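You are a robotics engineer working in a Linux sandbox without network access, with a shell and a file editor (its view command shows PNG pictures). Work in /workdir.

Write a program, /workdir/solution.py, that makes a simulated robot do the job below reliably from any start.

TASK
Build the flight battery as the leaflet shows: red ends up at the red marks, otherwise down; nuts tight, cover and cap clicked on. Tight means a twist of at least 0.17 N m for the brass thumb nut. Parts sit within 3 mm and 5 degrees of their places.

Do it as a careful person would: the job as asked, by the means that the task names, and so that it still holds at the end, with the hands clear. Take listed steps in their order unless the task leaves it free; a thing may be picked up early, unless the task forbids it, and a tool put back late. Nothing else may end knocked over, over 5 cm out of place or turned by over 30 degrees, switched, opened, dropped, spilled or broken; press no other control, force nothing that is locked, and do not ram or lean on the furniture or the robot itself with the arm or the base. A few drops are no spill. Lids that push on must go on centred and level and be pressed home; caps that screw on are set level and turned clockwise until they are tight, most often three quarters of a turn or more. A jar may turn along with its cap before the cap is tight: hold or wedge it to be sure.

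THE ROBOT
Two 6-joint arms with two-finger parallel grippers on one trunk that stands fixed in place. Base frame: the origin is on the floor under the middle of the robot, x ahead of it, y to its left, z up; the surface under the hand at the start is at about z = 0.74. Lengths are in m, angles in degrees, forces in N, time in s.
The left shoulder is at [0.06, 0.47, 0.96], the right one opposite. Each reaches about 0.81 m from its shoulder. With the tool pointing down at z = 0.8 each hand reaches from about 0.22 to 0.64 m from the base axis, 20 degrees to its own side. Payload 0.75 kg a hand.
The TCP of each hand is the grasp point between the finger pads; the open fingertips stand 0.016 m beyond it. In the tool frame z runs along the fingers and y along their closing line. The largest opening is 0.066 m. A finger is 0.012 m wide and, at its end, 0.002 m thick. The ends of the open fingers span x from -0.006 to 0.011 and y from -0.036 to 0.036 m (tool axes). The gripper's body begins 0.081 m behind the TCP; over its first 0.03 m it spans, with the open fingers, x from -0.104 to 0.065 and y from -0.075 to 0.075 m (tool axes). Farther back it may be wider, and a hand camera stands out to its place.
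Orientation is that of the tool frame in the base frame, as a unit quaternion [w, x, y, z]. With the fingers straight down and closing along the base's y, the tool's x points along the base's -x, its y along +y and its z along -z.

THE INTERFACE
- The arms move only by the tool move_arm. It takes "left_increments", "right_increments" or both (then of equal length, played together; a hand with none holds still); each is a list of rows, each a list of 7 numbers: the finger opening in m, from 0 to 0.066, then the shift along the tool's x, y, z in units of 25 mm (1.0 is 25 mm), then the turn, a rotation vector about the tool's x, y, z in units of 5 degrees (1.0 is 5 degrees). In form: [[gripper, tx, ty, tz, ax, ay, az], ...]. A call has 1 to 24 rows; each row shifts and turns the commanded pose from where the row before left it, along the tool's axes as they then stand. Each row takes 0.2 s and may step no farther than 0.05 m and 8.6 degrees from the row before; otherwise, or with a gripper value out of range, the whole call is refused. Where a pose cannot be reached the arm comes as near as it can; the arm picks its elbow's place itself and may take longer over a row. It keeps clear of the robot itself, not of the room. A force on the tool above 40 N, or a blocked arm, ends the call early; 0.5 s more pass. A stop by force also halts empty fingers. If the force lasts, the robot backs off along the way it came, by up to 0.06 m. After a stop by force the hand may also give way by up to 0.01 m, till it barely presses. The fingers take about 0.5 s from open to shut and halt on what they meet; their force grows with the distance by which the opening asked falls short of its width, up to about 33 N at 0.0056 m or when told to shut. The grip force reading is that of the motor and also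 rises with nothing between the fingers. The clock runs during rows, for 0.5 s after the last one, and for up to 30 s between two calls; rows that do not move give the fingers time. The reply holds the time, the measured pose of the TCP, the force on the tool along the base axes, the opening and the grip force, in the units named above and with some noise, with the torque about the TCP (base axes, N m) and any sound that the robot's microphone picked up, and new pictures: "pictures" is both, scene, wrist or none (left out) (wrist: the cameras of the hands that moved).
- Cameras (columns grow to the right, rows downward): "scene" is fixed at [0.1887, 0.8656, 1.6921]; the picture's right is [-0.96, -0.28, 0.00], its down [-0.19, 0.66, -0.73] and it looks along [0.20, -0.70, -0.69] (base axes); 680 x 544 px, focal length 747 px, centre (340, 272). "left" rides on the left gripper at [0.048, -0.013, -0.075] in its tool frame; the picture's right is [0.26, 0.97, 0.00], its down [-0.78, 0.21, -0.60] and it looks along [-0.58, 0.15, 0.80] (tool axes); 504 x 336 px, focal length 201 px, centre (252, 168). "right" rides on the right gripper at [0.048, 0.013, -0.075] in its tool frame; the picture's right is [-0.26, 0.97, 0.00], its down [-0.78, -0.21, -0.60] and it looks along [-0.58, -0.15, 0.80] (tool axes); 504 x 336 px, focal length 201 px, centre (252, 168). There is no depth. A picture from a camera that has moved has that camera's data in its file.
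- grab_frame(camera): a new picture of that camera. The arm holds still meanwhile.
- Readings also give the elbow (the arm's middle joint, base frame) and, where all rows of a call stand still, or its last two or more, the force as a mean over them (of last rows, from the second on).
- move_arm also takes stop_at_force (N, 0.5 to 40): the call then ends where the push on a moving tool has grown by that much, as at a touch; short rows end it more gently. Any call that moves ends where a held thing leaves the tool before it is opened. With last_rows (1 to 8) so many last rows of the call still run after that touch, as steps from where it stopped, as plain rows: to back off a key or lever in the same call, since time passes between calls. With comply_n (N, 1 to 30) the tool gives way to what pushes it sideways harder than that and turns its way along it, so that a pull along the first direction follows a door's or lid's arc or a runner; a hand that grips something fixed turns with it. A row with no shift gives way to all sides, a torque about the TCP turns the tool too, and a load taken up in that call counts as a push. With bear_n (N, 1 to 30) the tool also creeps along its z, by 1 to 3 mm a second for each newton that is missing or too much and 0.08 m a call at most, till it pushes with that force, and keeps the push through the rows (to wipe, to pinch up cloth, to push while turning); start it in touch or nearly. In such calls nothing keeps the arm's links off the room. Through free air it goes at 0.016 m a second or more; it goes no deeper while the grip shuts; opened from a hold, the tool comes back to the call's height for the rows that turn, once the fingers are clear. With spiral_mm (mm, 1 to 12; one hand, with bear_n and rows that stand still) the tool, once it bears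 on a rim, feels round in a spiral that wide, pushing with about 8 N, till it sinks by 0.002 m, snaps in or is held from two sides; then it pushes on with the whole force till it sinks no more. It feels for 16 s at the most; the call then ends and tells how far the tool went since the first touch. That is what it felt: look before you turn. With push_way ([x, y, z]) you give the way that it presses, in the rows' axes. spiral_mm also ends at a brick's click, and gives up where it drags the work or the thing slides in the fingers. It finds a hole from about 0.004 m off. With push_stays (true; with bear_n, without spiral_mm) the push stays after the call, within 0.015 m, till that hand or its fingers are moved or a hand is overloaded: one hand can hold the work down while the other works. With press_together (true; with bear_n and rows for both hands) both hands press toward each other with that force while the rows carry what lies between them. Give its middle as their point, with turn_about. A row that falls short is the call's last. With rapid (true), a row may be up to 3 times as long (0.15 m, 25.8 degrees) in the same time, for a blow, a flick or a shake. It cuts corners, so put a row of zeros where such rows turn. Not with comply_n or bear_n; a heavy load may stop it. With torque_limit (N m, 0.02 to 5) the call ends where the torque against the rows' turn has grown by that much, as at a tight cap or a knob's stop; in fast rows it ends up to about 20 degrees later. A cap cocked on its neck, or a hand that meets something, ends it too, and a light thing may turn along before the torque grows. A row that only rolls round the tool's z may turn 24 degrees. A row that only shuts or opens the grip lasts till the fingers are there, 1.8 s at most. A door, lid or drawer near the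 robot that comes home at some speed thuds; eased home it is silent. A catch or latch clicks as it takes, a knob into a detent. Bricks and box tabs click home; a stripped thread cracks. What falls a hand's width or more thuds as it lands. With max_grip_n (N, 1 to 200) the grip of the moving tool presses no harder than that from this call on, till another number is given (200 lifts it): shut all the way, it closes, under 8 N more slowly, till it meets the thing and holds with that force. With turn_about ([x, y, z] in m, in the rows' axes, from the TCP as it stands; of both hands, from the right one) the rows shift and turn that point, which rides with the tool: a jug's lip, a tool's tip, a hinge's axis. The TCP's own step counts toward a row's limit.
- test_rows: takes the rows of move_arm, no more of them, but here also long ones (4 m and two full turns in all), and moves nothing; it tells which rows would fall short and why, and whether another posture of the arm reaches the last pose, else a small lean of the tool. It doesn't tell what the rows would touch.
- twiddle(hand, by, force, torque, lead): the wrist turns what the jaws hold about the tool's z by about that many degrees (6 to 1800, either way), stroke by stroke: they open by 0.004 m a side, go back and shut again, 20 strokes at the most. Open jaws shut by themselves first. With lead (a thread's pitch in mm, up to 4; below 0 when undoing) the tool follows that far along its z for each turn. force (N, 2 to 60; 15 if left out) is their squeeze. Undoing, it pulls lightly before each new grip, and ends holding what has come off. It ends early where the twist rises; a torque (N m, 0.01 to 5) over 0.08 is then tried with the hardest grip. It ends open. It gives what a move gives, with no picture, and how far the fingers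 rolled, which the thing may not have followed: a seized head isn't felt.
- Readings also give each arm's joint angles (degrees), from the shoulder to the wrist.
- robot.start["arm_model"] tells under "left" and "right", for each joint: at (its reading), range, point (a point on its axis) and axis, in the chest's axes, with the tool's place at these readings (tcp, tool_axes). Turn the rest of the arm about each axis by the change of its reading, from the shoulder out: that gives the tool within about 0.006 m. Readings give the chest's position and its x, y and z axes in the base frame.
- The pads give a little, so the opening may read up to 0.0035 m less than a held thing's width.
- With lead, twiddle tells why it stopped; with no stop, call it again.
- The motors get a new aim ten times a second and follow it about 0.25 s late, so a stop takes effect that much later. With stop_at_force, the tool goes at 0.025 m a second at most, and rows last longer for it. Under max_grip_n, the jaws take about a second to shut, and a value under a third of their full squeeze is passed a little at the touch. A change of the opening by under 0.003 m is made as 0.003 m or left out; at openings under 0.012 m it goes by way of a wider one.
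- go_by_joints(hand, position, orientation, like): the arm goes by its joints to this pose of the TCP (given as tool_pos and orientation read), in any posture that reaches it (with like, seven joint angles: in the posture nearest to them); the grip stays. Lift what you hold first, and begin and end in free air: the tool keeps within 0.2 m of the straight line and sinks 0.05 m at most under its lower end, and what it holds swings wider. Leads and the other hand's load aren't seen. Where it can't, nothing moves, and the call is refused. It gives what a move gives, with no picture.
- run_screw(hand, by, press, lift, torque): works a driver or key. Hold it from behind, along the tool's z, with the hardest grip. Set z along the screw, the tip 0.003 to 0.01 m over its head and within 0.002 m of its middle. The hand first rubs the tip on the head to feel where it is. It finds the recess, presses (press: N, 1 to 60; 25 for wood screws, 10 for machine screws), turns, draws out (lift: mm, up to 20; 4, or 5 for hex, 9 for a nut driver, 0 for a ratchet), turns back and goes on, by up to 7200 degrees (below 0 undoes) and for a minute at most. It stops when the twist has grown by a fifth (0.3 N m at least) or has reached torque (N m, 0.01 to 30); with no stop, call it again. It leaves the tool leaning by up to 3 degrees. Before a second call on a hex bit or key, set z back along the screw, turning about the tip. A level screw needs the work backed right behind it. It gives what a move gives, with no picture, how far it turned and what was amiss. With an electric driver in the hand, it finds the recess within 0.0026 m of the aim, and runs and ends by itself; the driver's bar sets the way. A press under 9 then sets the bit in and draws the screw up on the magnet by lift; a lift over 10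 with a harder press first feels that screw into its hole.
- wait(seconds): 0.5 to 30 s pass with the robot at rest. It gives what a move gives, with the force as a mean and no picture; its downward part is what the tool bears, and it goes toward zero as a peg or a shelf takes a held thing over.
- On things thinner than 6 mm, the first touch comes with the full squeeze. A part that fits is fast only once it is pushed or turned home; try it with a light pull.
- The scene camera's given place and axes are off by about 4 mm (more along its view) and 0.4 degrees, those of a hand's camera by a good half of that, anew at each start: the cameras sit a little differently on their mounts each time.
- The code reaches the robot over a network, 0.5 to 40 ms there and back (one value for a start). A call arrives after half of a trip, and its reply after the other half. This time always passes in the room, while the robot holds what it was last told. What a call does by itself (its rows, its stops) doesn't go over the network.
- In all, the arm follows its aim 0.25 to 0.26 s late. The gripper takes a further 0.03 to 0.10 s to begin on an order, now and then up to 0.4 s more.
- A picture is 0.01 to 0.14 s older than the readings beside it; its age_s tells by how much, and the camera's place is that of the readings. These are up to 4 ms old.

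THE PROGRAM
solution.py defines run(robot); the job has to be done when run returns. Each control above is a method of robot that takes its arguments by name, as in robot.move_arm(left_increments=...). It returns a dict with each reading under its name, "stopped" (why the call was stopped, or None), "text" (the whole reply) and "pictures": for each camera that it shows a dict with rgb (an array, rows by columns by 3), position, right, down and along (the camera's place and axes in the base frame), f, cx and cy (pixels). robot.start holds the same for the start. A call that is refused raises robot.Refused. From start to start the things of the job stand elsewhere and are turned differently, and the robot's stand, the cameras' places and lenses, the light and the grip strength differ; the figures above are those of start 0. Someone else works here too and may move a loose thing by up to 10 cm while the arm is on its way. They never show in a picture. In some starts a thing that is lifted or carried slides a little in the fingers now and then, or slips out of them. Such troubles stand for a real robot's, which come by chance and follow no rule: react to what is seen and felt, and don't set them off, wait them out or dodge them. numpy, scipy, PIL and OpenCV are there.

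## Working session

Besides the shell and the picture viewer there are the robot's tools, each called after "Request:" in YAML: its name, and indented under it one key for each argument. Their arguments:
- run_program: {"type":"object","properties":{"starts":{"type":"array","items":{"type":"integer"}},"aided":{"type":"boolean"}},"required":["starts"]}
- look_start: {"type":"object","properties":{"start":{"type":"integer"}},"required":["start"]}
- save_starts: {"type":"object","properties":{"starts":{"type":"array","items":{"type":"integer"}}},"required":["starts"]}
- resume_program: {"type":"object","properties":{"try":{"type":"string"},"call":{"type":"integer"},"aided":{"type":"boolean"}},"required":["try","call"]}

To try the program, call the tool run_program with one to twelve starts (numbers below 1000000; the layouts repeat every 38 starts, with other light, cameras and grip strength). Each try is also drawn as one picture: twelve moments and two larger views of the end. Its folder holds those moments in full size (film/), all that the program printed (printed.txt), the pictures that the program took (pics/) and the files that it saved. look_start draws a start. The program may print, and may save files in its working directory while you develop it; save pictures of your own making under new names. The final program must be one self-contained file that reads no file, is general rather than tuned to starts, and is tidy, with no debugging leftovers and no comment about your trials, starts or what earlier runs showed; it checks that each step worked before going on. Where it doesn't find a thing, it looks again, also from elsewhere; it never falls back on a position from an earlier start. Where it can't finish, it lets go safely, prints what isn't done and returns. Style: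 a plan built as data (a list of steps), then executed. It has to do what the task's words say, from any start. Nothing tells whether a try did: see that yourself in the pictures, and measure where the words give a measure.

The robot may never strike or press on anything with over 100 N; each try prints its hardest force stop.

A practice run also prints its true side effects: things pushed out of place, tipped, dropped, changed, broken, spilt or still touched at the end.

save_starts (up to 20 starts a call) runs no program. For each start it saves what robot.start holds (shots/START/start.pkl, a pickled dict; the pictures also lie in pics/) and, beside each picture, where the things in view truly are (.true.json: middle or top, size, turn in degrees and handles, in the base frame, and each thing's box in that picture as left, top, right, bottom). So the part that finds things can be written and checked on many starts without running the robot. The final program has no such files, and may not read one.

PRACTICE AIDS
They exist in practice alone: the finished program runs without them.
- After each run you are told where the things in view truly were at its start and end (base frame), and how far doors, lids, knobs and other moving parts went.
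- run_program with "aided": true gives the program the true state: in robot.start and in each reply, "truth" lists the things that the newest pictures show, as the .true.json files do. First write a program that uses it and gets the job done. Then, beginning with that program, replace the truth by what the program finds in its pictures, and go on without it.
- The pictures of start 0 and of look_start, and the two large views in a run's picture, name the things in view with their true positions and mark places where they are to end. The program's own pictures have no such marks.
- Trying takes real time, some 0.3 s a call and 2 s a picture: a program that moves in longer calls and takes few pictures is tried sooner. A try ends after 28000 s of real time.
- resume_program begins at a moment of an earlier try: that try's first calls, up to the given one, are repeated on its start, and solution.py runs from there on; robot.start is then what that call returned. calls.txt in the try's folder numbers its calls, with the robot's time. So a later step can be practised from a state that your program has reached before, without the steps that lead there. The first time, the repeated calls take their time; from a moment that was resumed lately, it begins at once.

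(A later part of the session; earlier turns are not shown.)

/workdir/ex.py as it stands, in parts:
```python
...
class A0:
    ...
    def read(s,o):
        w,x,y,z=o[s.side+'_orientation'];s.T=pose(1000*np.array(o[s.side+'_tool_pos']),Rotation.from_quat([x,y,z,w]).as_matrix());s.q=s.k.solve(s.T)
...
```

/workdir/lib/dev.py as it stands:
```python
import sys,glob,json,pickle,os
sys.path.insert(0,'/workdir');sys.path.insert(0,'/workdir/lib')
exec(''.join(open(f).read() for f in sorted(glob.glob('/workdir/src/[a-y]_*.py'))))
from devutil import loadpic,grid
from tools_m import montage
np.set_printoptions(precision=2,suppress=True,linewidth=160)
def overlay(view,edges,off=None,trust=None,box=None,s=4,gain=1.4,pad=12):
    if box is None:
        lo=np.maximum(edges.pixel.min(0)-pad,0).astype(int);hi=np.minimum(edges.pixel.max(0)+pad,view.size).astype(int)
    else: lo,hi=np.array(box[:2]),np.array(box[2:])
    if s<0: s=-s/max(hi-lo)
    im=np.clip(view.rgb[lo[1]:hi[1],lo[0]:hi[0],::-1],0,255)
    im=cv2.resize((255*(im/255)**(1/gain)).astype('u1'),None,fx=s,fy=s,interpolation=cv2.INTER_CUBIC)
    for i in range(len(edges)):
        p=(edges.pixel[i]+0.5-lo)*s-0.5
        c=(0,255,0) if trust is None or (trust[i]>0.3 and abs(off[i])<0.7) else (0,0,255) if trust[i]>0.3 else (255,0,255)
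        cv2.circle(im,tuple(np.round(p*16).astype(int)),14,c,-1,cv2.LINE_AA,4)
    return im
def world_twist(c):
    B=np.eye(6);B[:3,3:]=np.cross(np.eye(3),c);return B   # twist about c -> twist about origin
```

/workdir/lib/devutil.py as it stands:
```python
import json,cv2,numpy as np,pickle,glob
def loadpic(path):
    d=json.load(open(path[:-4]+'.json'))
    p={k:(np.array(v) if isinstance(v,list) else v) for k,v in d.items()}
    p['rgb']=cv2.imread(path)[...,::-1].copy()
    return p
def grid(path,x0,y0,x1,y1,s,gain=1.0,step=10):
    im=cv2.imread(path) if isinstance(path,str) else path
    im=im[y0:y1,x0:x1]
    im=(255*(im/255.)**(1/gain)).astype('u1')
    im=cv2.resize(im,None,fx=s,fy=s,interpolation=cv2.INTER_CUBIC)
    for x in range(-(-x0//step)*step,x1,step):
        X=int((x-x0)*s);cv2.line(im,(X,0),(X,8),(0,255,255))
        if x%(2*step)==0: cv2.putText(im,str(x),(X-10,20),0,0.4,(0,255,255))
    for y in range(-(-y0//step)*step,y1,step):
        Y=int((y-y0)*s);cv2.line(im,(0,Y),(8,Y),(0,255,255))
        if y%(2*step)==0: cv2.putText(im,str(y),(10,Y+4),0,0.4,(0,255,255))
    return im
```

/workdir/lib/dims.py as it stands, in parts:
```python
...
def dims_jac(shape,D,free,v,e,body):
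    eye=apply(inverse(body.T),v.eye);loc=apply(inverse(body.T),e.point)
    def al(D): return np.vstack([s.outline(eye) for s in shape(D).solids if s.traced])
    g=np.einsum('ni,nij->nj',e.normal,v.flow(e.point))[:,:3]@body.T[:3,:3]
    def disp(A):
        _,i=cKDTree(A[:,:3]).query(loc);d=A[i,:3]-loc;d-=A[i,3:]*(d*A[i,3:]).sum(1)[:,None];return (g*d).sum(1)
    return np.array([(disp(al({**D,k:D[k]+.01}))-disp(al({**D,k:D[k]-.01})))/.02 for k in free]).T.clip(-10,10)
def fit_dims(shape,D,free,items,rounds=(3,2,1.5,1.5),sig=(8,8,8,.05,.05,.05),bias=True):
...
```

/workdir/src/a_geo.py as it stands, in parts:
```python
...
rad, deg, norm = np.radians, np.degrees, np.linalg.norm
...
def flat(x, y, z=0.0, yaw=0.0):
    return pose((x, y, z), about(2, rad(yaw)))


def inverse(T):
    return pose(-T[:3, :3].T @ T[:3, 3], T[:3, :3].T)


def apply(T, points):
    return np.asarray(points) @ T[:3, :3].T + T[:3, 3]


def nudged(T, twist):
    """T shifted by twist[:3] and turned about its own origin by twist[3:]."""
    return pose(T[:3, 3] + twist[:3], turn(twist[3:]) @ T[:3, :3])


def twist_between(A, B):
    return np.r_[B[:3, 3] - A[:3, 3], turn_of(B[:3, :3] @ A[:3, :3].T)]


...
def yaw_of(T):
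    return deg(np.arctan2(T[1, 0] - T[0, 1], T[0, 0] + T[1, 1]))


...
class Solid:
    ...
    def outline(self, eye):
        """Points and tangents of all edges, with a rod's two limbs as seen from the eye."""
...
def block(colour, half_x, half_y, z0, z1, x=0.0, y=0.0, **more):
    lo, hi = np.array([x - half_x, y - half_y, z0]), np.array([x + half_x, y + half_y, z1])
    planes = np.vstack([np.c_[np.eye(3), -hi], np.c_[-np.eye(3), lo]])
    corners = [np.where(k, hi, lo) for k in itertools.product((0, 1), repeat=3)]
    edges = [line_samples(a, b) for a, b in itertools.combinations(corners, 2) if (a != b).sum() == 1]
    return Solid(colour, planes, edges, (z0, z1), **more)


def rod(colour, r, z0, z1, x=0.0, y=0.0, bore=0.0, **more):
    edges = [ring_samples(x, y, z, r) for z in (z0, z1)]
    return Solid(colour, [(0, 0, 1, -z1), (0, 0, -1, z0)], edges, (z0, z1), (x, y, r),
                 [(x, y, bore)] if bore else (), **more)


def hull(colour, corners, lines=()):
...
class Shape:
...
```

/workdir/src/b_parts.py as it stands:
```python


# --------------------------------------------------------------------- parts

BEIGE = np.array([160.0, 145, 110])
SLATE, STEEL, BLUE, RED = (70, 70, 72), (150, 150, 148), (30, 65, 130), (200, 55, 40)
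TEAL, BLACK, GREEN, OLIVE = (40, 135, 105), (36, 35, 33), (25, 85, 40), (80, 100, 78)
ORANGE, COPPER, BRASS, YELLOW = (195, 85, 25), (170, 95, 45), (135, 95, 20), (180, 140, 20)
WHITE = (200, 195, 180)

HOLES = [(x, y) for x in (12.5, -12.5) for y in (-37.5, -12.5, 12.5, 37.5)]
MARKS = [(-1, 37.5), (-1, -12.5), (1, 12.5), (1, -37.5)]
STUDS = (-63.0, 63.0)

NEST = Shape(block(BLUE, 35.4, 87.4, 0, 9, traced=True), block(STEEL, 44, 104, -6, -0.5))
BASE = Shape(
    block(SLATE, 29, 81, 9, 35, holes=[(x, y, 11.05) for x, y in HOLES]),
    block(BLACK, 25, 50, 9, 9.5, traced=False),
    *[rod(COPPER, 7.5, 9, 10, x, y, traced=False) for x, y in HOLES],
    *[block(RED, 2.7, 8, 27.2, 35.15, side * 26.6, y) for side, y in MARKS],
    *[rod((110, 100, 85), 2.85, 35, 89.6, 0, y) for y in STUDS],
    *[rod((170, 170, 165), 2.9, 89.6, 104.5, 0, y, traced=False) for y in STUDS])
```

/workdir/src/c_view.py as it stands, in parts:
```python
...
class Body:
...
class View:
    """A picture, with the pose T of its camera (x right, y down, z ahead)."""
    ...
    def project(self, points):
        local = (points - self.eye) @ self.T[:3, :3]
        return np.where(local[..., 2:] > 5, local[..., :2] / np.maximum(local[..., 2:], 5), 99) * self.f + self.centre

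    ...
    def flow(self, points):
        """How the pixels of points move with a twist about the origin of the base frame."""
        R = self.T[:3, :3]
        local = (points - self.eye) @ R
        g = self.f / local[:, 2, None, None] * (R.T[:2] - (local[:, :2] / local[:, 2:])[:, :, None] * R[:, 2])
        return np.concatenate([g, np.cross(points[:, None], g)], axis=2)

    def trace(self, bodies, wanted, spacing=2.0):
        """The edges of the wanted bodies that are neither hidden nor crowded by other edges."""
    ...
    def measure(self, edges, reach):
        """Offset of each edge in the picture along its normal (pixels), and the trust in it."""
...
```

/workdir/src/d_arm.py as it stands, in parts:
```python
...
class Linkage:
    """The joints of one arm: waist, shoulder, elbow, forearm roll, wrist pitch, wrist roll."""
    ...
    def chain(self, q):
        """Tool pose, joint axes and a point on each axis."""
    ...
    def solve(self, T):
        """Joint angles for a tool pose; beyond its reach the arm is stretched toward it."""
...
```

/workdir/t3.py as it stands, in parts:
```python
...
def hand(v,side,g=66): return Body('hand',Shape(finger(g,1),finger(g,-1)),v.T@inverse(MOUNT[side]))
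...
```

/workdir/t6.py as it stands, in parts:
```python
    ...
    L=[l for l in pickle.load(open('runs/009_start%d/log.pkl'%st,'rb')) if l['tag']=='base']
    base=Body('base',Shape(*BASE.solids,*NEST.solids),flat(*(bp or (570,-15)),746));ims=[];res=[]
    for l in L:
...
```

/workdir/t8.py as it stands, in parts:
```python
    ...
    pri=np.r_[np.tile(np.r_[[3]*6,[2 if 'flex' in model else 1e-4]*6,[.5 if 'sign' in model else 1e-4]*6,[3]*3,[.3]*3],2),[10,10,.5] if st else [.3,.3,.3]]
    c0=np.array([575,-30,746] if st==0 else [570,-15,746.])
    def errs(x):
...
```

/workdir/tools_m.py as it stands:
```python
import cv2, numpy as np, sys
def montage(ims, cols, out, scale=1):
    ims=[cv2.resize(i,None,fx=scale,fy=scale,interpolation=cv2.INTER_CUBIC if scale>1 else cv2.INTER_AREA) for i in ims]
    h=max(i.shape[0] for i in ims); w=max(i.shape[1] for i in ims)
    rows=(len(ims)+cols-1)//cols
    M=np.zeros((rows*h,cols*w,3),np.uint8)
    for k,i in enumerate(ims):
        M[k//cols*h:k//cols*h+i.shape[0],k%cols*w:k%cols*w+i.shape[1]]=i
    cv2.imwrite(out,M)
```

```bash
cd /workdir && cat > t9.py <<'EOF'
__name__='x';exec(open('t3.py').read());exec(open('lib/dims.py').read())
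cal=pickle.load(open('v/cal.pkl','rb'))
D=dict(hx=29,hy=81,top=35,hr=11.05,py=25,px=12.5,sy=63,sr=2.85,sthr=89.6,mw=8,mx=23.9,mz=7.8,mo=.3,mt=.15,bot=9)
def shape(D):
    d=type('o',(),D);p=d.py
    holes=[(x*d.px,y*p,d.hr) for x in (-1,1) for y in (-1.5,-.5,.5,1.5)]
    marks=[block(RED,(d.hx+d.mo-d.mx)/2,d.mw,d.top-d.mz,d.top+d.mt,np.sign(x)*(d.hx+d.mo+d.mx)/2,y*p) for x,y in ((-1,1.5),(-1,-.5),(1,.5),(1,-1.5))]
    return Shape(block(SLATE,d.hx,d.hy,d.bot,d.top,holes=holes),block(BLACK,25,50,9,9.5,traced=False),*marks,*[rod(COPPER,7.5,9,10,x,y,traced=False) for x,y,r in holes],
      *[rod((110,100,85),d.sr,d.top,d.sthr,0,s*d.sy) for s in (1,-1)],*[rod((170,170,165),2.9,d.sthr,104.5,0,s*d.sy,traced=False) for s in (1,-1)])
free=[k for k in D if k not in('py','top')]
for st,bp in ((0,(575,-30)),(5,(570,-15))):
    L=[l for l in pickle.load(open('runs/009_start%d/log.pkl'%st,'rb')) if l['tag']=='base']
    base=Body('base',shape(D),flat(*bp,746));nest=Body('nest',NEST,flat(*bp,746))
    for side in ('right','left'):
        rows=[]
        for l,c in list(zip(L,cal[st])):
            if l['side']!=side: continue
            v=View(l['pic']);v.T=c['T'].copy()
            e=v.trace([base,nest,hand(v,side)],[base]);off,tr=v.measure(e,2)
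            u=(e.pixel-v.centre);r2=(u**2).sum(1)/v.f**2;un=(u*e.normal).sum(1)
            A=np.c_[un/100,e.normal,un*r2/100,u[:,1]*e.normal[:,1]/100,-np.tanh(e.step.sum(1)/100),dims_jac(shape,D,free,v,e,base)]
            rows.append([A,np.einsum('ni,nij->nj',e.normal,-v.flow(e.point)@world_twist(v.eye)),off,tr,np.zeros(6)])
        for c0 in ([5],[3,5],[4,5],[0,1,2,3,4,5]):
            cols=c0+list(range(6,6+len(free)));x=np.zeros(len(cols))
            for it in range(8):
                H=np.eye(len(cols))*.01;b=0;back=[]
                for A,C,off,tr,d in rows:
                    A=A[:,cols];w=tr/(1+((off-A@x-C@d)/.5)**2);Ci=np.linalg.inv(C.T@(C*w[:,None]));AC=A.T@(C*w[:,None]);cb=C.T@(w*off)
                    H=H+A.T@(A*w[:,None])-AC@Ci@AC.T;b=b+A.T@(w*off)-AC@Ci@cb;back.append((Ci,AC,cb))
                x=np.linalg.solve(H,b)
                for r,(Ci,AC,cb) in zip(rows,back): r[4]=Ci@(cb-AC.T@x)
            res=np.concatenate([(r[2]-r[0][:,cols]@x-r[1]@r[4])[r[3]>.3] for r in rows])
            print(st,side,c0,x[:len(c0)],'mad %.3f'%(1.48*np.median(abs(res))),' '.join('%s=%.2f'%(k,D[k]+a) for k,a in zip(free,x[len(c0):])))
EOF
python t9.py
```

```text
0 right [5] [-0.08] mad 0.172 hx=29.00 hy=80.97 hr=11.12 px=12.53 sy=63.00 sr=2.84 sthr=89.75 mw=8.00 mx=23.82 mz=7.57 mo=0.28 mt=0.25 bot=7.71
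0 right [3, 5] [ 0.01 -0.08] mad 0.172 hx=29.00 hy=80.97 hr=11.12 px=12.53 sy=63.00 sr=2.84 sthr=89.75 mw=8.00 mx=23.82 mz=7.57 mo=0.28 mt=0.25 bot=7.71
0 right [4, 5] [ 0.2  -0.08] mad 0.173 hx=28.99 hy=80.97 hr=11.12 px=12.52 sy=63.02 sr=2.84 sthr=89.66 mw=8.00 mx=23.82 mz=7.55 mo=0.28 mt=0.25 bot=7.77
0 right [0, 1, 2, 3, 4, 5] [ 0.28 -0.54  0.4   0.13  0.06 -0.07] mad 0.171 hx=28.97 hy=80.98 hr=11.12 px=12.51 sy=63.03 sr=2.84 sthr=89.72 mw=8.00 mx=23.81 mz=7.55 mo=0.28 mt=0.25 bot=7.75
0 left [5] [0.05] mad 0.142 hx=29.00 hy=80.97 hr=11.01 px=12.55 sy=63.05 sr=2.91 sthr=90.04 mw=8.01 mx=23.67 mz=7.57 mo=0.30 mt=0.25 bot=7.81
0 left [3, 5] [0.08 0.05] mad 0.142 hx=29.00 hy=80.97 hr=11.01 px=12.55 sy=63.05 sr=2.91 sthr=90.05 mw=8.01 mx=23.67 mz=7.57 mo=0.30 mt=0.25 bot=7.82
0 left [4, 5] [0.04 0.05] mad 0.141 hx=29.00 hy=80.97 hr=11.01 px=12.55 sy=63.05 sr=2.91 sthr=90.03 mw=8.01 mx=23.67 mz=7.57 mo=0.30 mt=0.25 bot=7.82
0 left [0, 1, 2, 3, 4, 5] [ 0.7   0.35  3.37 -0.57 -0.35  0.06] mad 0.142 hx=28.99 hy=80.98 hr=11.01 px=12.54 sy=63.12 sr=2.92 sthr=90.24 mw=8.01 mx=23.66 mz=7.57 mo=0.29 mt=0.25 bot=7.83
5 right [5] [-0.07] mad 0.165 hx=28.91 hy=80.91 hr=11.03 px=12.53 sy=62.92 sr=2.79 sthr=89.95 mw=8.02 mx=23.60 mz=7.51 mo=0.37 mt=0.20 bot=6.91
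5 right [3, 5] [-0.34 -0.07] mad 0.165 hx=28.91 hy=80.93 hr=11.03 px=12.53 sy=62.90 sr=2.80 sthr=89.96 mw=8.02 mx=23.61 mz=7.53 mo=0.37 mt=0.20 bot=6.82
5 right [4, 5] [ 0.17 -0.07] mad 0.165 hx=28.91 hy=80.91 hr=11.03 px=12.53 sy=62.94 sr=2.79 sthr=89.82 mw=8.02 mx=23.60 mz=7.48 mo=0.37 mt=0.20 bot=7.02
5 right [0, 1, 2, 3, 4, 5] [ 0.34  0.11  0.45 -0.58  0.3  -0.06] mad 0.165 hx=28.90 hy=80.94 hr=11.04 px=12.52 sy=62.95 sr=2.80 sthr=89.76 mw=8.02 mx=23.60 mz=7.47 mo=0.36 mt=0.20 bot=7.00
5 left [5] [0.11] mad 0.175 hx=29.01 hy=80.96 hr=10.95 px=12.59 sy=63.01 sr=2.90 sthr=90.11 mw=8.02 mx=23.70 mz=6.93 mo=0.48 mt=0.21 bot=7.30
5 left [3, 5] [-0.02  0.11] mad 0.176 hx=29.01 hy=80.96 hr=10.95 px=12.59 sy=63.01 sr=2.90 sthr=90.12 mw=8.02 mx=23.70 mz=6.93 mo=0.48 mt=0.21 bot=7.29
5 left [4, 5] [0.15 0.11] mad 0.175 hx=29.00 hy=80.96 hr=10.95 px=12.58 sy=63.01 sr=2.90 sthr=90.06 mw=8.02 mx=23.69 mz=6.92 mo=0.48 mt=0.21 bot=7.35
5 left [0, 1, 2, 3, 4, 5] [ 1.46 -0.48  4.7  -0.61 -0.34  0.14] mad 0.176 hx=29.00 hy=80.98 hr=10.98 px=12.57 sy=63.17 sr=2.92 sthr=90.25 mw=8.02 mx=23.71 mz=6.89 mo=0.47 mt=0.21 bot=7.41
```

```bash
cd /workdir && python - <<'EOF'
s=open('src/b_parts.py').read()
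s=s[:s.index('NEST =')]+'''NEST = Shape(block(BLUE, 35.4, 87.4, 0, 8), block(STEEL, 44, 104, -6, 0, traced=False))
BASE = Shape(
    block(SLATE, 29, 81, 0, 35, holes=[(x, y, 11.05) for x, y in HOLES]),
    block(BLACK, 25, 50, 8, 8.2, traced=False),
    *[rod(COPPER, 7.5, 8, 8.4, x, y, traced=False) for x, y in HOLES],
    *[block(RED, 2.8, 8, 27.5, 35.25, side * 26.5, y) for side, y in MARKS],
    *[rod((110, 100, 85), 2.87, 30, 90, 0, y) for y in STUDS],
    *[rod((170, 170, 165), 2.9, 90, 104.5, 0, y, traced=False) for y in STUDS])
'''
open('src/b_parts.py','w').write(s)
s=open('t6.py').read().replace("base=Body('base',Shape(*BASE.solids,*NEST.solids)","NE=Shape(block(BLUE, 35.4, 87.4, 0, 8,traced=False),NEST.solids[1]);base=Body('base',Shape(*BASE.solids,*NE.solids)").replace("(570,-15)","(580,-36)")
open('t6.py','w').write(s)
s=open('t8.py').read().replace("[570,-15,746.]","[580,-36,746.]");open('t8.py','w').write(s)
EOF
python t6.py >/dev/null; python t8.py; cat > t9.py <<'EOF'
__name__='x';exec(open('t3.py').read());exec(open('lib/dims.py').read())
cal=pickle.load(open('v/cal.pkl','rb'))
for st,bp in ((0,(575,-30)),(5,(580,-36))):
    D=dict(nx=35.4,ny=87.4,nz=8,pz=0,ox=0,oy=0)
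    def shape(D):
        d=type('o',(),D);B=Shape(*BASE.solids,block(BLUE,d.nx,d.ny,d.pz,d.nz,d.ox,d.oy),block(STEEL,44,104,-6,d.pz,traced=False));return B
    L=[l for l in pickle.load(open('runs/009_start%d/log.pkl'%st,'rb')) if l['tag']=='base'];items=[];base=Body('base',shape(D),flat(*bp,746))
    for l,c in list(zip(L,cal[st]))[::2]:
        v=View(l['pic']);v.T=c['T'].copy();items.append((v,base,lambda v,side=l['side']:[hand(v,side)],l['side']))
    fit_dims(shape,D,list(D),items,rounds=(2,1.5))
EOF
python t9.py
```

```text
0 off rms chi 0.58 cam pos [0.63 0.94 0.98] rot [0.18 0.19 0.1 ] at base [0.31 0.36 0.57] base [1.38 1.77 0.53]
0 off+flex rms chi 0.56 cam pos [0.61 0.92 0.98] rot [0.18 0.17 0.09] at base [0.36 0.4  0.47] base [0.37 0.69 0.43]
   off [ 0.44 -1.21  1.    0.13 -1.92 -2.74] flex [ 0.    0.06  0.    0.51  0.1  -0.62] sign [ 0. -0.  0. -0. -0. -0.] eye [-1.94  0.4   0.27 -0.33 -0.25 -0.05]
   off [ 1.29 -0.22  0.05 -3.17  0.89 -2.34] flex [ 0.    0.01 -0.07  0.23  0.12  0.35] sign [ 0.  0.  0. -0.  0.  0.] eye [-0.55  0.24 -0.36  0.09  0.02 -0.03]
0 off+flex+sign rms chi 0.56 cam pos [0.6  0.92 0.98] rot [0.18 0.17 0.09] at base [0.36 0.4  0.47] base [0.37 0.69 0.43]
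   off [ 0.44 -1.18  0.95  0.13 -1.87 -2.74] flex [-0.    0.06  0.01  0.59  0.1  -0.43] sign [ 0.   -0.03  0.03 -0.02 -0.05 -0.01] eye [-1.94  0.41  0.28 -0.33 -0.25 -0.05]
   off [ 1.29 -0.21  0.02 -3.17  0.86 -2.34] flex [ 0.    0.01 -0.06  0.26  0.11  0.08] sign [-0.   -0.01  0.   -0.01  0.04  0.01] eye [-0.54  0.24 -0.37  0.09  0.02 -0.03]
5 off rms chi 0.51 cam pos [0.99 1.06 0.97] rot [0.18 0.18 0.08] at base [0.5  0.44 0.53] base [-3.22 -0.02 -0.43]
5 off+flex rms chi 0.48 cam pos [0.92 1.04 0.93] rot [0.18 0.16 0.08] at base [0.43 0.43 0.48] base [-3.09  0.37 -0.42]
   off [-0.08  0.67 -0.01 -1.92  1.77  2.71] flex [ 0.   -0.01 -0.19  0.17  0.24  0.2 ] sign [ 0.  0. -0. -0.  0.  0.] eye [ 2.41 -0.12 -1.54  0.06 -0.27  0.03]
   off [-0.45 -0.14  0.04 -0.36 -1.32 -2.11] flex [-0.    0.02 -0.11  0.35  0.31  0.13] sign [ 0. -0.  0. -0.  0. -0.] eye [ 1.57  1.01 -1.6   0.31 -0.17 -0.03]
5 off+flex+sign rms chi 0.48 cam pos [0.93 1.02 0.93] rot [0.18 0.16 0.08] at base [0.43 0.44 0.48] base [-3.23  0.53 -0.4 ]
   off [-0.06  0.65 -0.01 -1.92  1.72  2.71] flex [ 0.   -0.01 -0.19  0.17  0.24  0.07] sign [ 0.    0.02 -0.   -0.    0.05  0.01] eye [ 2.41 -0.11 -1.54  0.06 -0.27  0.03]
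   off [-0.44 -0.12  0.03 -0.38 -1.48 -2.12] flex [ 0.    0.02 -0.11  0.44  0.18  0.15] sign [ 0.   -0.    0.   -0.02  0.23  0.  ] eye [ 1.69  0.95 -1.74  0.29 -0.19 -0.03]
[ 0.    5.15  3.53 -0.31  0.01 -0.05] [ 0.   10.44  4.11  0.42  0.55  0.05]
{'nx': 35.64, 'ny': 87.66, 'nz': 8.72, 'pz': -0.43, 'ox': 0.0, 'oy': -0.01} bias r,l [-0.09  0.07] mad 0.14 sd [0.05 0.03 0.05 0.06 0.06 0.03 0.01 0.01]
{'nx': 35.6, 'ny': 87.69, 'nz': 8.58, 'pz': -0.48, 'ox': 0.03, 'oy': 0.03} bias r,l [-0.05  0.13] mad 0.153 sd [0.05 0.03 0.08 0.09 0.06 0.03 0.01 0.01]
```

```bash
cd /workdir && cat > lib/cal0.py <<'EOF'
CAL={'right':([0.44,-1.21,1.,0.13,-1.92,-2.74],[0,.06,0,.51,.1,-.62],[-1.94,.4,.27,-.33,-.25,-.05]),'left':([1.29,-.22,.05,-3.17,.89,-2.34],[0,.01,-.07,.23,.12,.35],[-.55,.24,-.36,.09,.02,-.03])}
def torques(K,q):
    T,A,P=K.chain(q);E,W=P[2],P[3]
    M=[(0.8,K.shoulder+.85*(E-K.shoulder),1),(0.75,E+.55*(W-E),2),(0.85,apply(T,(-12,0,-105)),5)]
    return np.array([sum(m*9.81e-3*np.cross(c-P[j],-Z)@A[j] for m,c,last in M if j<=last) for j in range(6)])
LOG=pickle.load(open('runs/009_start0/log.pkl','rb'))
def calview(l):
    K=Linkage((60,-470*(1 if l['side']=='right' else -1),960));v=View(l['pic']);q=K.solve(l['T']);o,f,e=map(np.array,CAL[l['side']])
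    v.tool=K.chain(q+rad(o+f*torques(K,q)))[0];v.T=v.tool@nudged(inverse(l['T'])@v.T,np.r_[e[:3],rad(e[3:])]);v.side=l['side'];return v
def crop(v,p,r,size=440,gain=1.5):
    c=v.project(np.array(p,float));h=r*v.f/((p-v.eye)@v.T[:3,2]);s=size/2/h
    M=np.array([[-s,0,size/2+s*c[0]],[0,-s,size/2+s*c[1]]])
    return (255*(np.clip(cv2.warpAffine(v.rgb,M,(size,size),flags=cv2.INTER_CUBIC),0,255)/255)**(1/gain))[...,::-1].astype('u1')
EOF
cat > t10.py <<'EOF'
exec(open('lib/dev.py').read());exec(open('lib/cal0.py').read())
ims=[]
for tag,p,r,sel in (('link',(441,-114,746),26,(0,1,3,5)),('nut',(487,-383,747),20,(0,2,3,5)),('board',(557,-256,752),80,(0,2,3,5)),('frame',(654,259,748),85,(0,2,4,6))):
    L=[l for l in LOG if l['tag']==tag];print(tag,len(L))
    ims+=[crop(calview(L[i]),p,r,gain=2 if tag=='frame' else 1.4) for i in sel]
montage(ims,4,'v/m.png')
EOF
python t10.py
```

```text
link 6
nut 6
board 6
frame 7
```

View /workdir/v/m.png

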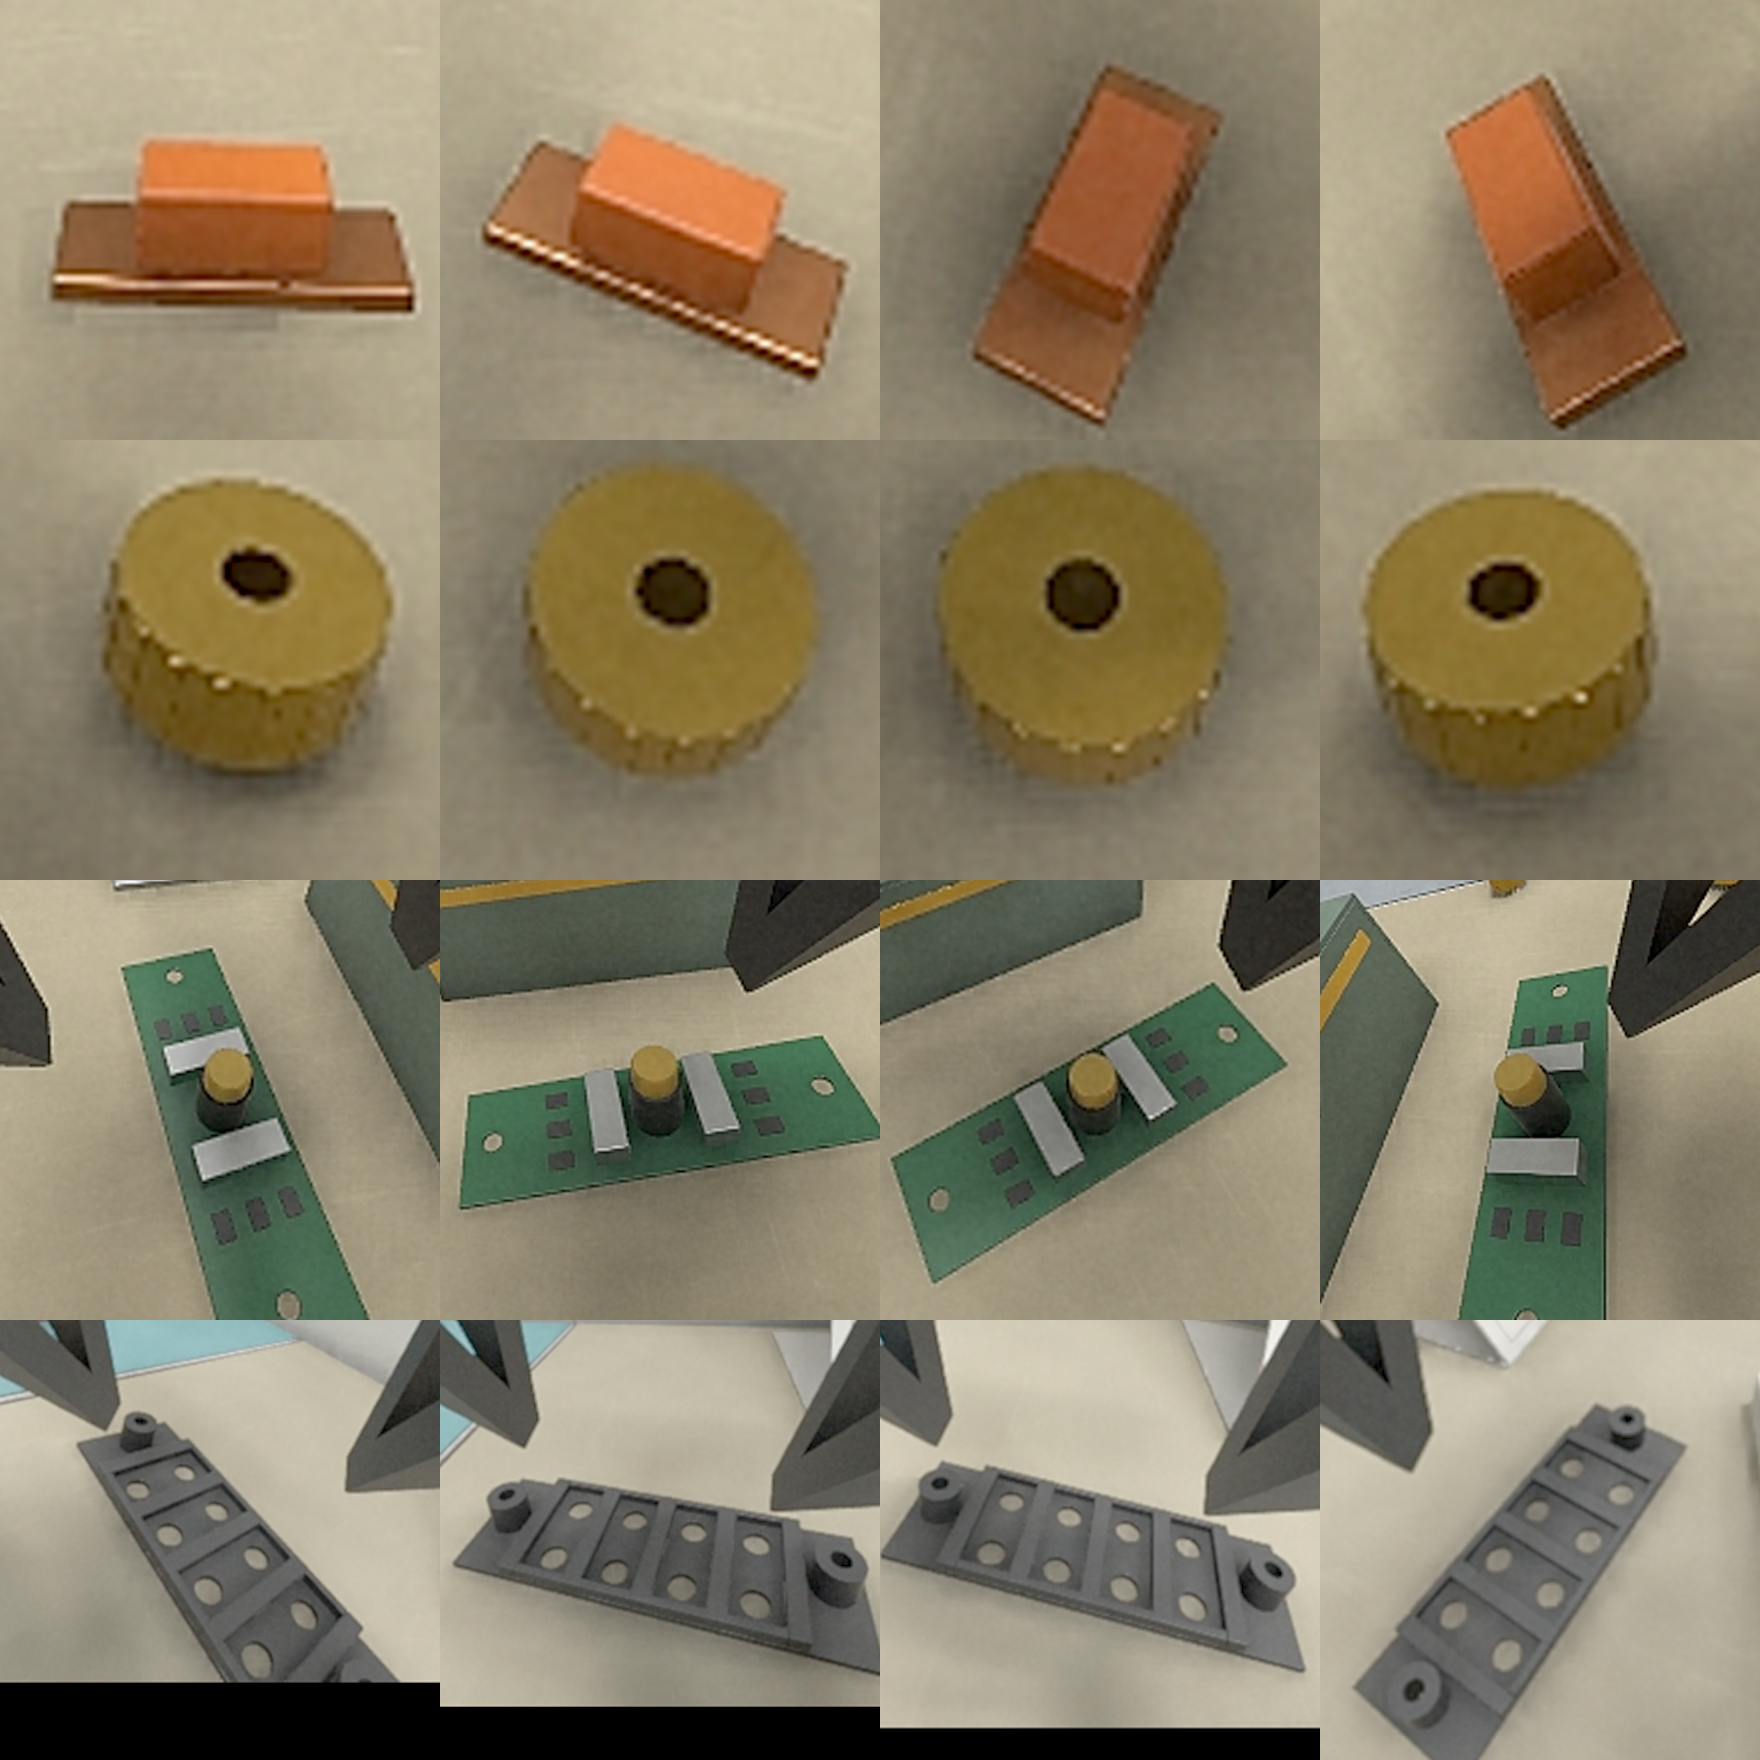

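```bash
cd /workdir && cat > lib/dims.py <<'EOF'
from scipy.spatial import cKDTree
def dims_jac(shape,D,free,v,e,body):
    eye=apply(inverse(body.T),v.eye);loc=apply(inverse(body.T),e.point)
    def al(D): return np.vstack([s.outline(eye) for s in shape(type('o',(),D)).solids if s.traced])
    g=np.einsum('ni,nij->nj',e.normal,v.flow(e.point))[:,:3]@body.T[:3,:3]
    def disp(A):
        _,i=cKDTree(A[:,:3]).query(loc);d=A[i,:3]-loc;d-=A[i,3:]*(d*A[i,3:]).sum(1)[:,None];return (g*d).sum(1)
    return np.array([(disp(al({**D,k:D[k]+.01}))-disp(al({**D,k:D[k]-.01})))/.02 for k in free]).T.clip(-10,10)
def fit_part(shape,D,fixed,body,views,others,rounds=(5,4,3,2,1.5,1.5),sig=np.r_[[.7]*3,[.003]*3],show=None):
    free=[k for k in D if k not in fixed];T0=[v.T.copy() for v in views];Pi=np.diag(1/sig**2)
    for reach in rounds:
        P=len(free)+3;rows=[];body.shape=shape(type('o',(),D))
        for v,T in zip(views,T0):
            e=v.trace([body]+others(v),[body]);off,tr=v.measure(e,reach);F=np.einsum('ni,nij->nj',e.normal,v.flow(e.point))
            rows.append([np.c_[dims_jac(shape,D,free,v,e,body),(F@world_twist(body.T[:3,3]))[:,[0,1,5]]],-F@world_twist(v.eye),off,tr,np.zeros(6),e,twist_between(v.T,T)])
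        x=np.zeros(P)
        for it in range(6):
            H=np.eye(P)*.3;b=np.zeros(P);back=[]
            for r in rows:
                A,C,off,tr,d,e,d0=r;w=tr/(1+((off-A@x-C@d)/(reach/4))**2)
                Ci=np.linalg.inv(C.T@(C*w[:,None])+Pi);AC=A.T@(C*w[:,None]);cb=C.T@(w*off)+Pi@d0
                H+=A.T@(A*w[:,None])-AC@Ci@AC.T;b+=A.T@(w*off)-AC@Ci@cb;back.append((Ci,AC,cb))
            x=np.linalg.solve(H,b)
            for r,(Ci,AC,cb) in zip(rows,back): r[4]=Ci@(cb-AC.T@x)
        for v,r in zip(views,rows): v.T=nudged(v.T,r[4])
        for k,dx in zip(free,x): D[k]=round(D[k]+dx,2)
        body.T=nudged(body.T,np.r_[x[-3:-1],0,0,0,x[-1]])
        res=np.concatenate([(r[2]-r[0]@x-r[1]@r[4])[r[3]>.3] for r in rows])
    sd=np.sqrt(np.diag(np.linalg.inv(H)))*.7
    print(body.kind,' '.join('%s=%.2f(%.1f)'%(k,D[k],s) for k,s in zip(free,sd)),'mad',round(1.48*np.median(abs(res)),3),body.T[:3,3],round(yaw_of(body.T),1))
    return [overlay(v,r[5],r[2],r[3],s=-440,gain=1.6,pad=6) for v,r in zip(views,rows)]
def finger(g,s):
    P=np.array([(10,0,16),(0.7,0,15.5),(9.6,1.5,16),(-23.7,6,-51),(-19.6,6.7,-57),(20.7,5,-38),(28.7,6,-49),(26.6,6.7,-55),(20.4,25.6,-58),(21.4,24.4,-40),(13,8,0),(-20,20,-58),(20,8,-81),(20,26,-81),(-20,8,-81)])
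    P=P+(0,g/2,0);P[:,1]*=s
    return hull(BLACK,P)
def hand(v,g=66): return [Body('hand',Shape(finger(g,1),finger(g,-1)),v.tool)]
EOF
cat > t10.py <<'EOF'
exec(open('lib/dev.py').read());exec(open('lib/cal0.py').read());exec(open('lib/dims.py').read())
ims=[]
def V(tag): return [calview(l) for l in LOG if l['tag']==tag]
def link(d): return Shape(block(COPPER,d.x,d.y,0,d.t),block(ORANGE,d.hx,d.hy,1,d.h))
ims+=fit_part(link,dict(x=20.5,y=8,t=3,hx=11,hy=6,h=13),['h'],Body('link',None,flat(441,-114,740,-13)),V('link'),hand)[:6:2]
def nut(d): return Shape(rod(BRASS,d.r,d.z,d.h,bore=d.b),rod(BRASS,d.c,0,4,bore=d.b))
ims+=fit_part(nut,dict(r=12.4,z=3,h=14,b=3.2,c=8),['h'],Body('nut',None,flat(487,-383,740)),V('nut'),hand)[:1]
def board(d): return Shape(block(GREEN,d.x,d.y,0,d.t,holes=[(0,s*d.sy,d.b) for s in (1,-1)]),*[block(STEEL,d.bx,d.by,1,d.bh,0,s*d.bo) for s in (1,-1)],rod(BLACK,d.pr,1,d.ph),rod(BRASS,d.tr,20,d.h))
ims+=fit_part(board,dict(x=22,y=74,t=2,sy=63,b=3.7,bx=16,by=5,bh=12,bo=18,pr=8,ph=27,tr=7,h=33),[],Body('board',None,flat(557,-256,740,5)),V('board'),hand)[:4]
def frame(d): return Shape(block(BLACK,d.x,d.y,0,d.t,holes=[(x,y,d.hr) for x,y in HOLES]+[(0,s*63,d.b) for s in (1,-1)]),*[rod(BLACK,d.br,1,d.h,0,s*d.sy,d.b) for s in (1,-1)],
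   *[block(BLACK,d.ox,d.ry,1,d.rh,0,y) for y in (-25,0,25)],*[block(BLACK,d.ox,d.ey,1,d.rh,0,s*d.eo) for s in (1,-1)],*[block(BLACK,(d.ox-d.ix)/2,d.eo,1,d.rh,s*(d.ox+d.ix)/2,0) for s in (1,-1)])
ims+=fit_part(frame,dict(x=23,y=74,t=2,hr=4.5,b=3.7,br=8,h=17,sy=63,ox=24.5,ix=21.5,ry=3.5,ey=3.5,eo=50,rh=6),[],Body('frame',None,flat(654,259,740,-7)),V('frame'),hand)[:7:2]
montage(ims,4,'v/m.png')
EOF
python t10.py
```

```text
link x=20.54(0.1) y=8.05(0.0) t=2.83(0.1) hx=10.94(0.1) hy=5.90(0.1) mad 0.291 [ 442.56 -114.59  740.  ] -12.6
nut r=12.81(0.0) z=3.70(0.2) b=3.35(0.1) c=8.00(1.3) mad 0.375 [ 490.14 -381.42  740.  ] -0.0
board x=22.54(0.0) y=74.97(0.1) t=0.01(1.3) sy=63.63(0.1) b=3.22(0.0) bx=15.76(0.1) by=5.79(0.0) bh=10.40(0.1) bo=19.23(0.0) pr=9.37(0.1) ph=25.83(0.3) tr=7.51(0.1) h=32.27(0.1) mad 0.217 [ 558.52 -254.71  740.  ] 5.4
frame x=24.61(0.0) y=74.30(0.1) t=2.77(0.1) hr=4.97(0.0) b=3.41(0.1) br=7.99(0.0) h=16.95(0.1) sy=63.26(0.1) ox=24.48(0.0) ix=24.54(0.0) ry=3.12(0.1) ey=3.28(0.0) eo=50.34(0.1) rh=7.49(0.1) mad 0.135 [652.74 260.22 740.  ] -6.6
```

View /workdir/v/m.png

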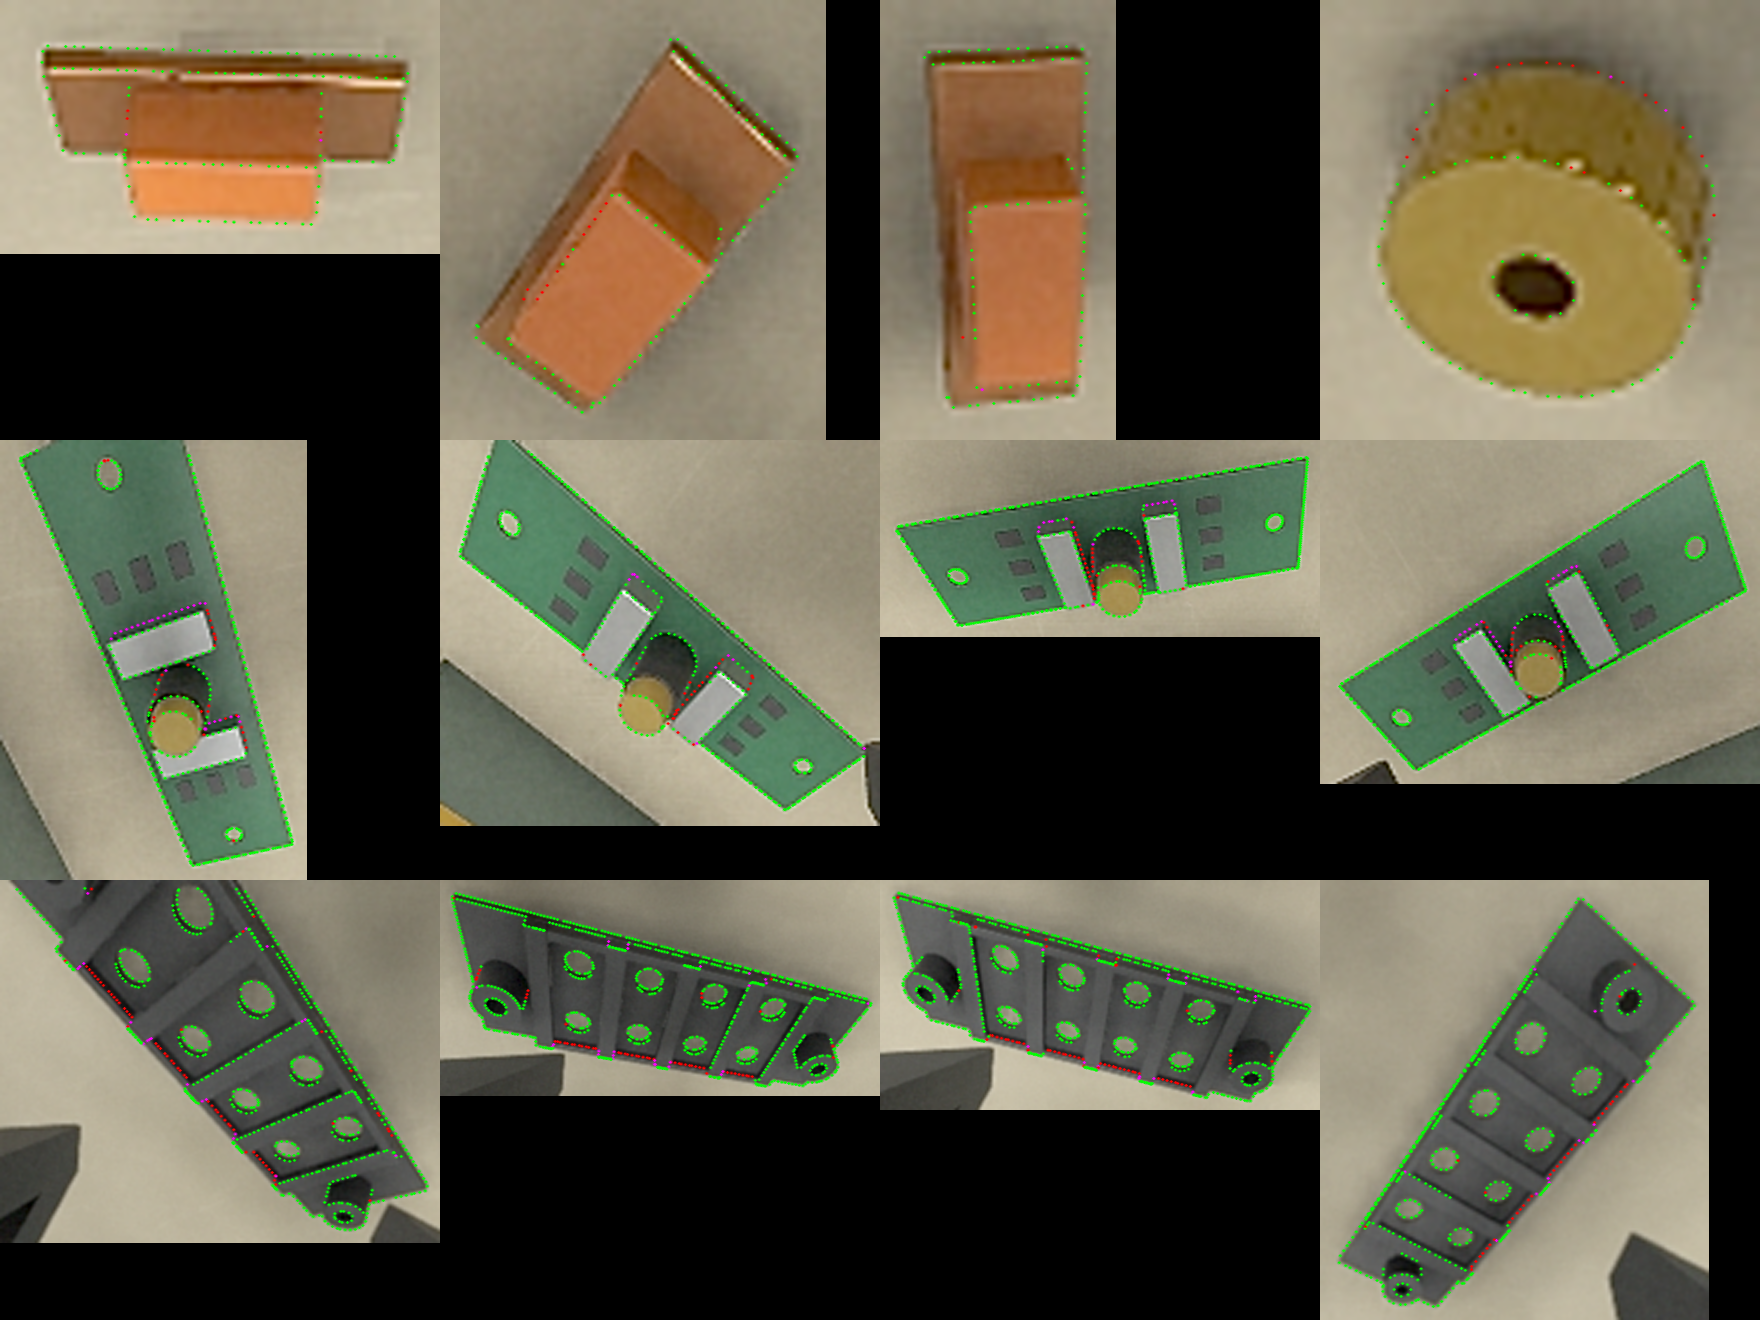

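```bash
cd /workdir && python - <<'EOF'
s=open('lib/dims.py').read()
s=s.replace("P=len(free)+3","P=len(free)+4").replace("[:,[0,1,5]]","[:,[0,1,2,5]]").replace("np.r_[x[-3:-1],0,0,0,x[-1]]","np.r_[x[-4:-1],0,0,x[-1]]")
open('lib/dims.py','w').write(s)
EOF
cat > t10.py <<'EOF'
exec(open('lib/dev.py').read());exec(open('lib/cal0.py').read());exec(open('lib/dims.py').read())
ims=[];R=(2.5,2,2,1.5,1.5)
def V(tag): return [calview(l) for l in LOG if l['tag']==tag]
def nut(d): return Shape(rod(BRASS,d.r,d.z,d.h,bore=d.b),rod(BRASS,d.c,0,4,bore=d.b))
ims+=fit_part(nut,dict(r=12.4,z=3,h=14,b=3.2,c=8),['h'],Body('nut',None,flat(490,-381.4,740)),V('nut'),hand,R,sig=np.r_[[1.5]*3,[.005]*3])[:4]
def board(d): return Shape(block(GREEN,d.x,d.y,0,d.t,holes=[(0,s*d.sy,d.b) for s in (1,-1)]),*[block((40,60,45),d.bx,d.by,1,d.bh-.1,0,s*d.bo,traced=False) for s in (1,-1)],*[block(STEEL,d.bx,d.by,d.bh-.1,d.bh,0,s*d.bo) for s in (1,-1)],rod(BLACK,d.pr,1,d.ph),rod(BRASS,d.tr,20,d.h),
  *[block((55,55,55),d.cx,d.cy,1,d.cz,x*d.cp,s*d.co) for s in (1,-1) for x in (-1,0,1)])
ims+=fit_part(board,dict(x=22,y=74,t=2,sy=63,b=3.5,bx=15.5,by=5.7,bh=11,bo=19,pr=8.5,ph=26,tr=7.4,h=33,cx=3,cy=4,cz=2.5,cp=12,co=38),['y','h'],Body('board',None,flat(558.5,-254.7,740,5.4)),V('board'),hand,R)[:4]
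def frame(d): return Shape(block(BLACK,d.x,d.y,0,d.t,holes=[(x,y,d.hr) for x,y in HOLES]+[(0,s*63,d.b) for s in (1,-1)]),*[rod(BLACK,d.br,1,d.h,0,s*d.sy,d.b) for s in (1,-1)],
   *[block(BLACK,d.x,d.ry,1,d.rh,0,y) for y in (-25,0,25)],*[block(BLACK,d.x,d.ey,1,d.rh,0,s*d.eo) for s in (1,-1)],*[block(BLACK,(d.x-d.ix)/2,d.eo,1,d.rh,s*(d.x+d.ix)/2,0) for s in (1,-1)])
ims+=fit_part(frame,dict(x=24.5,y=74,t=2.5,hr=5,b=3.5,br=8,h=17,sy=63,ix=21.5,ry=3.4,ey=3.4,eo=50,rh=6.5),['y','h'],Body('frame',None,flat(652.7,260.2,740,-6.6)),V('frame'),hand,(1.5,1.5,1.2,1.2))[:7:2]
for tag,p,r,sel in (('cover',(650,-240,785),100,(0,2,3,5)),('cap',(690,-370,746),40,(0,1)),('rack',(520,225,775),120,(0,4))):
    L=V(tag);print(tag,len(L));ims+=[crop(L[i],p,r) for i in sel]
montage(ims,4,'v/m.png',.9)
EOF
python t10.py
```

```text
nut r=12.62(0.1) z=3.81(0.2) b=3.32(0.1) c=8.00(1.3) mad 0.344 [ 489.46 -381.5   741.46] -0.0
board x=22.09(0.0) t=1.11(0.1) sy=62.97(0.1) b=3.38(0.1) bx=15.71(0.1) by=5.77(0.0) bh=11.04(0.1) bo=19.05(0.0) pr=9.03(0.1) ph=25.55(0.3) tr=7.49(0.1) cx=2.85(0.1) cy=4.39(0.1) cz=2.73(0.2) cp=12.01(0.1) co=37.57(0.1) mad 0.194 [ 557.65 -254.62  741.51] 5.4
frame x=24.41(0.0) t=2.86(0.0) hr=4.99(0.0) b=3.41(0.1) br=7.98(0.0) sy=62.98(0.1) ix=22.28(0.2) ry=3.23(0.1) ey=3.29(0.1) eo=50.14(0.1) rh=7.51(0.0) mad 0.134 [652.58 260.27 741.68] -6.6
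cover 6
cap 0Traceback (most recent call last):
  File "/workdir/t10.py", line 13, in <module>
    L=V(tag);print(tag,len(L));ims+=[crop(L[i],p,r) for i in sel]
                                          ~^^^
IndexError: list index out of range
```

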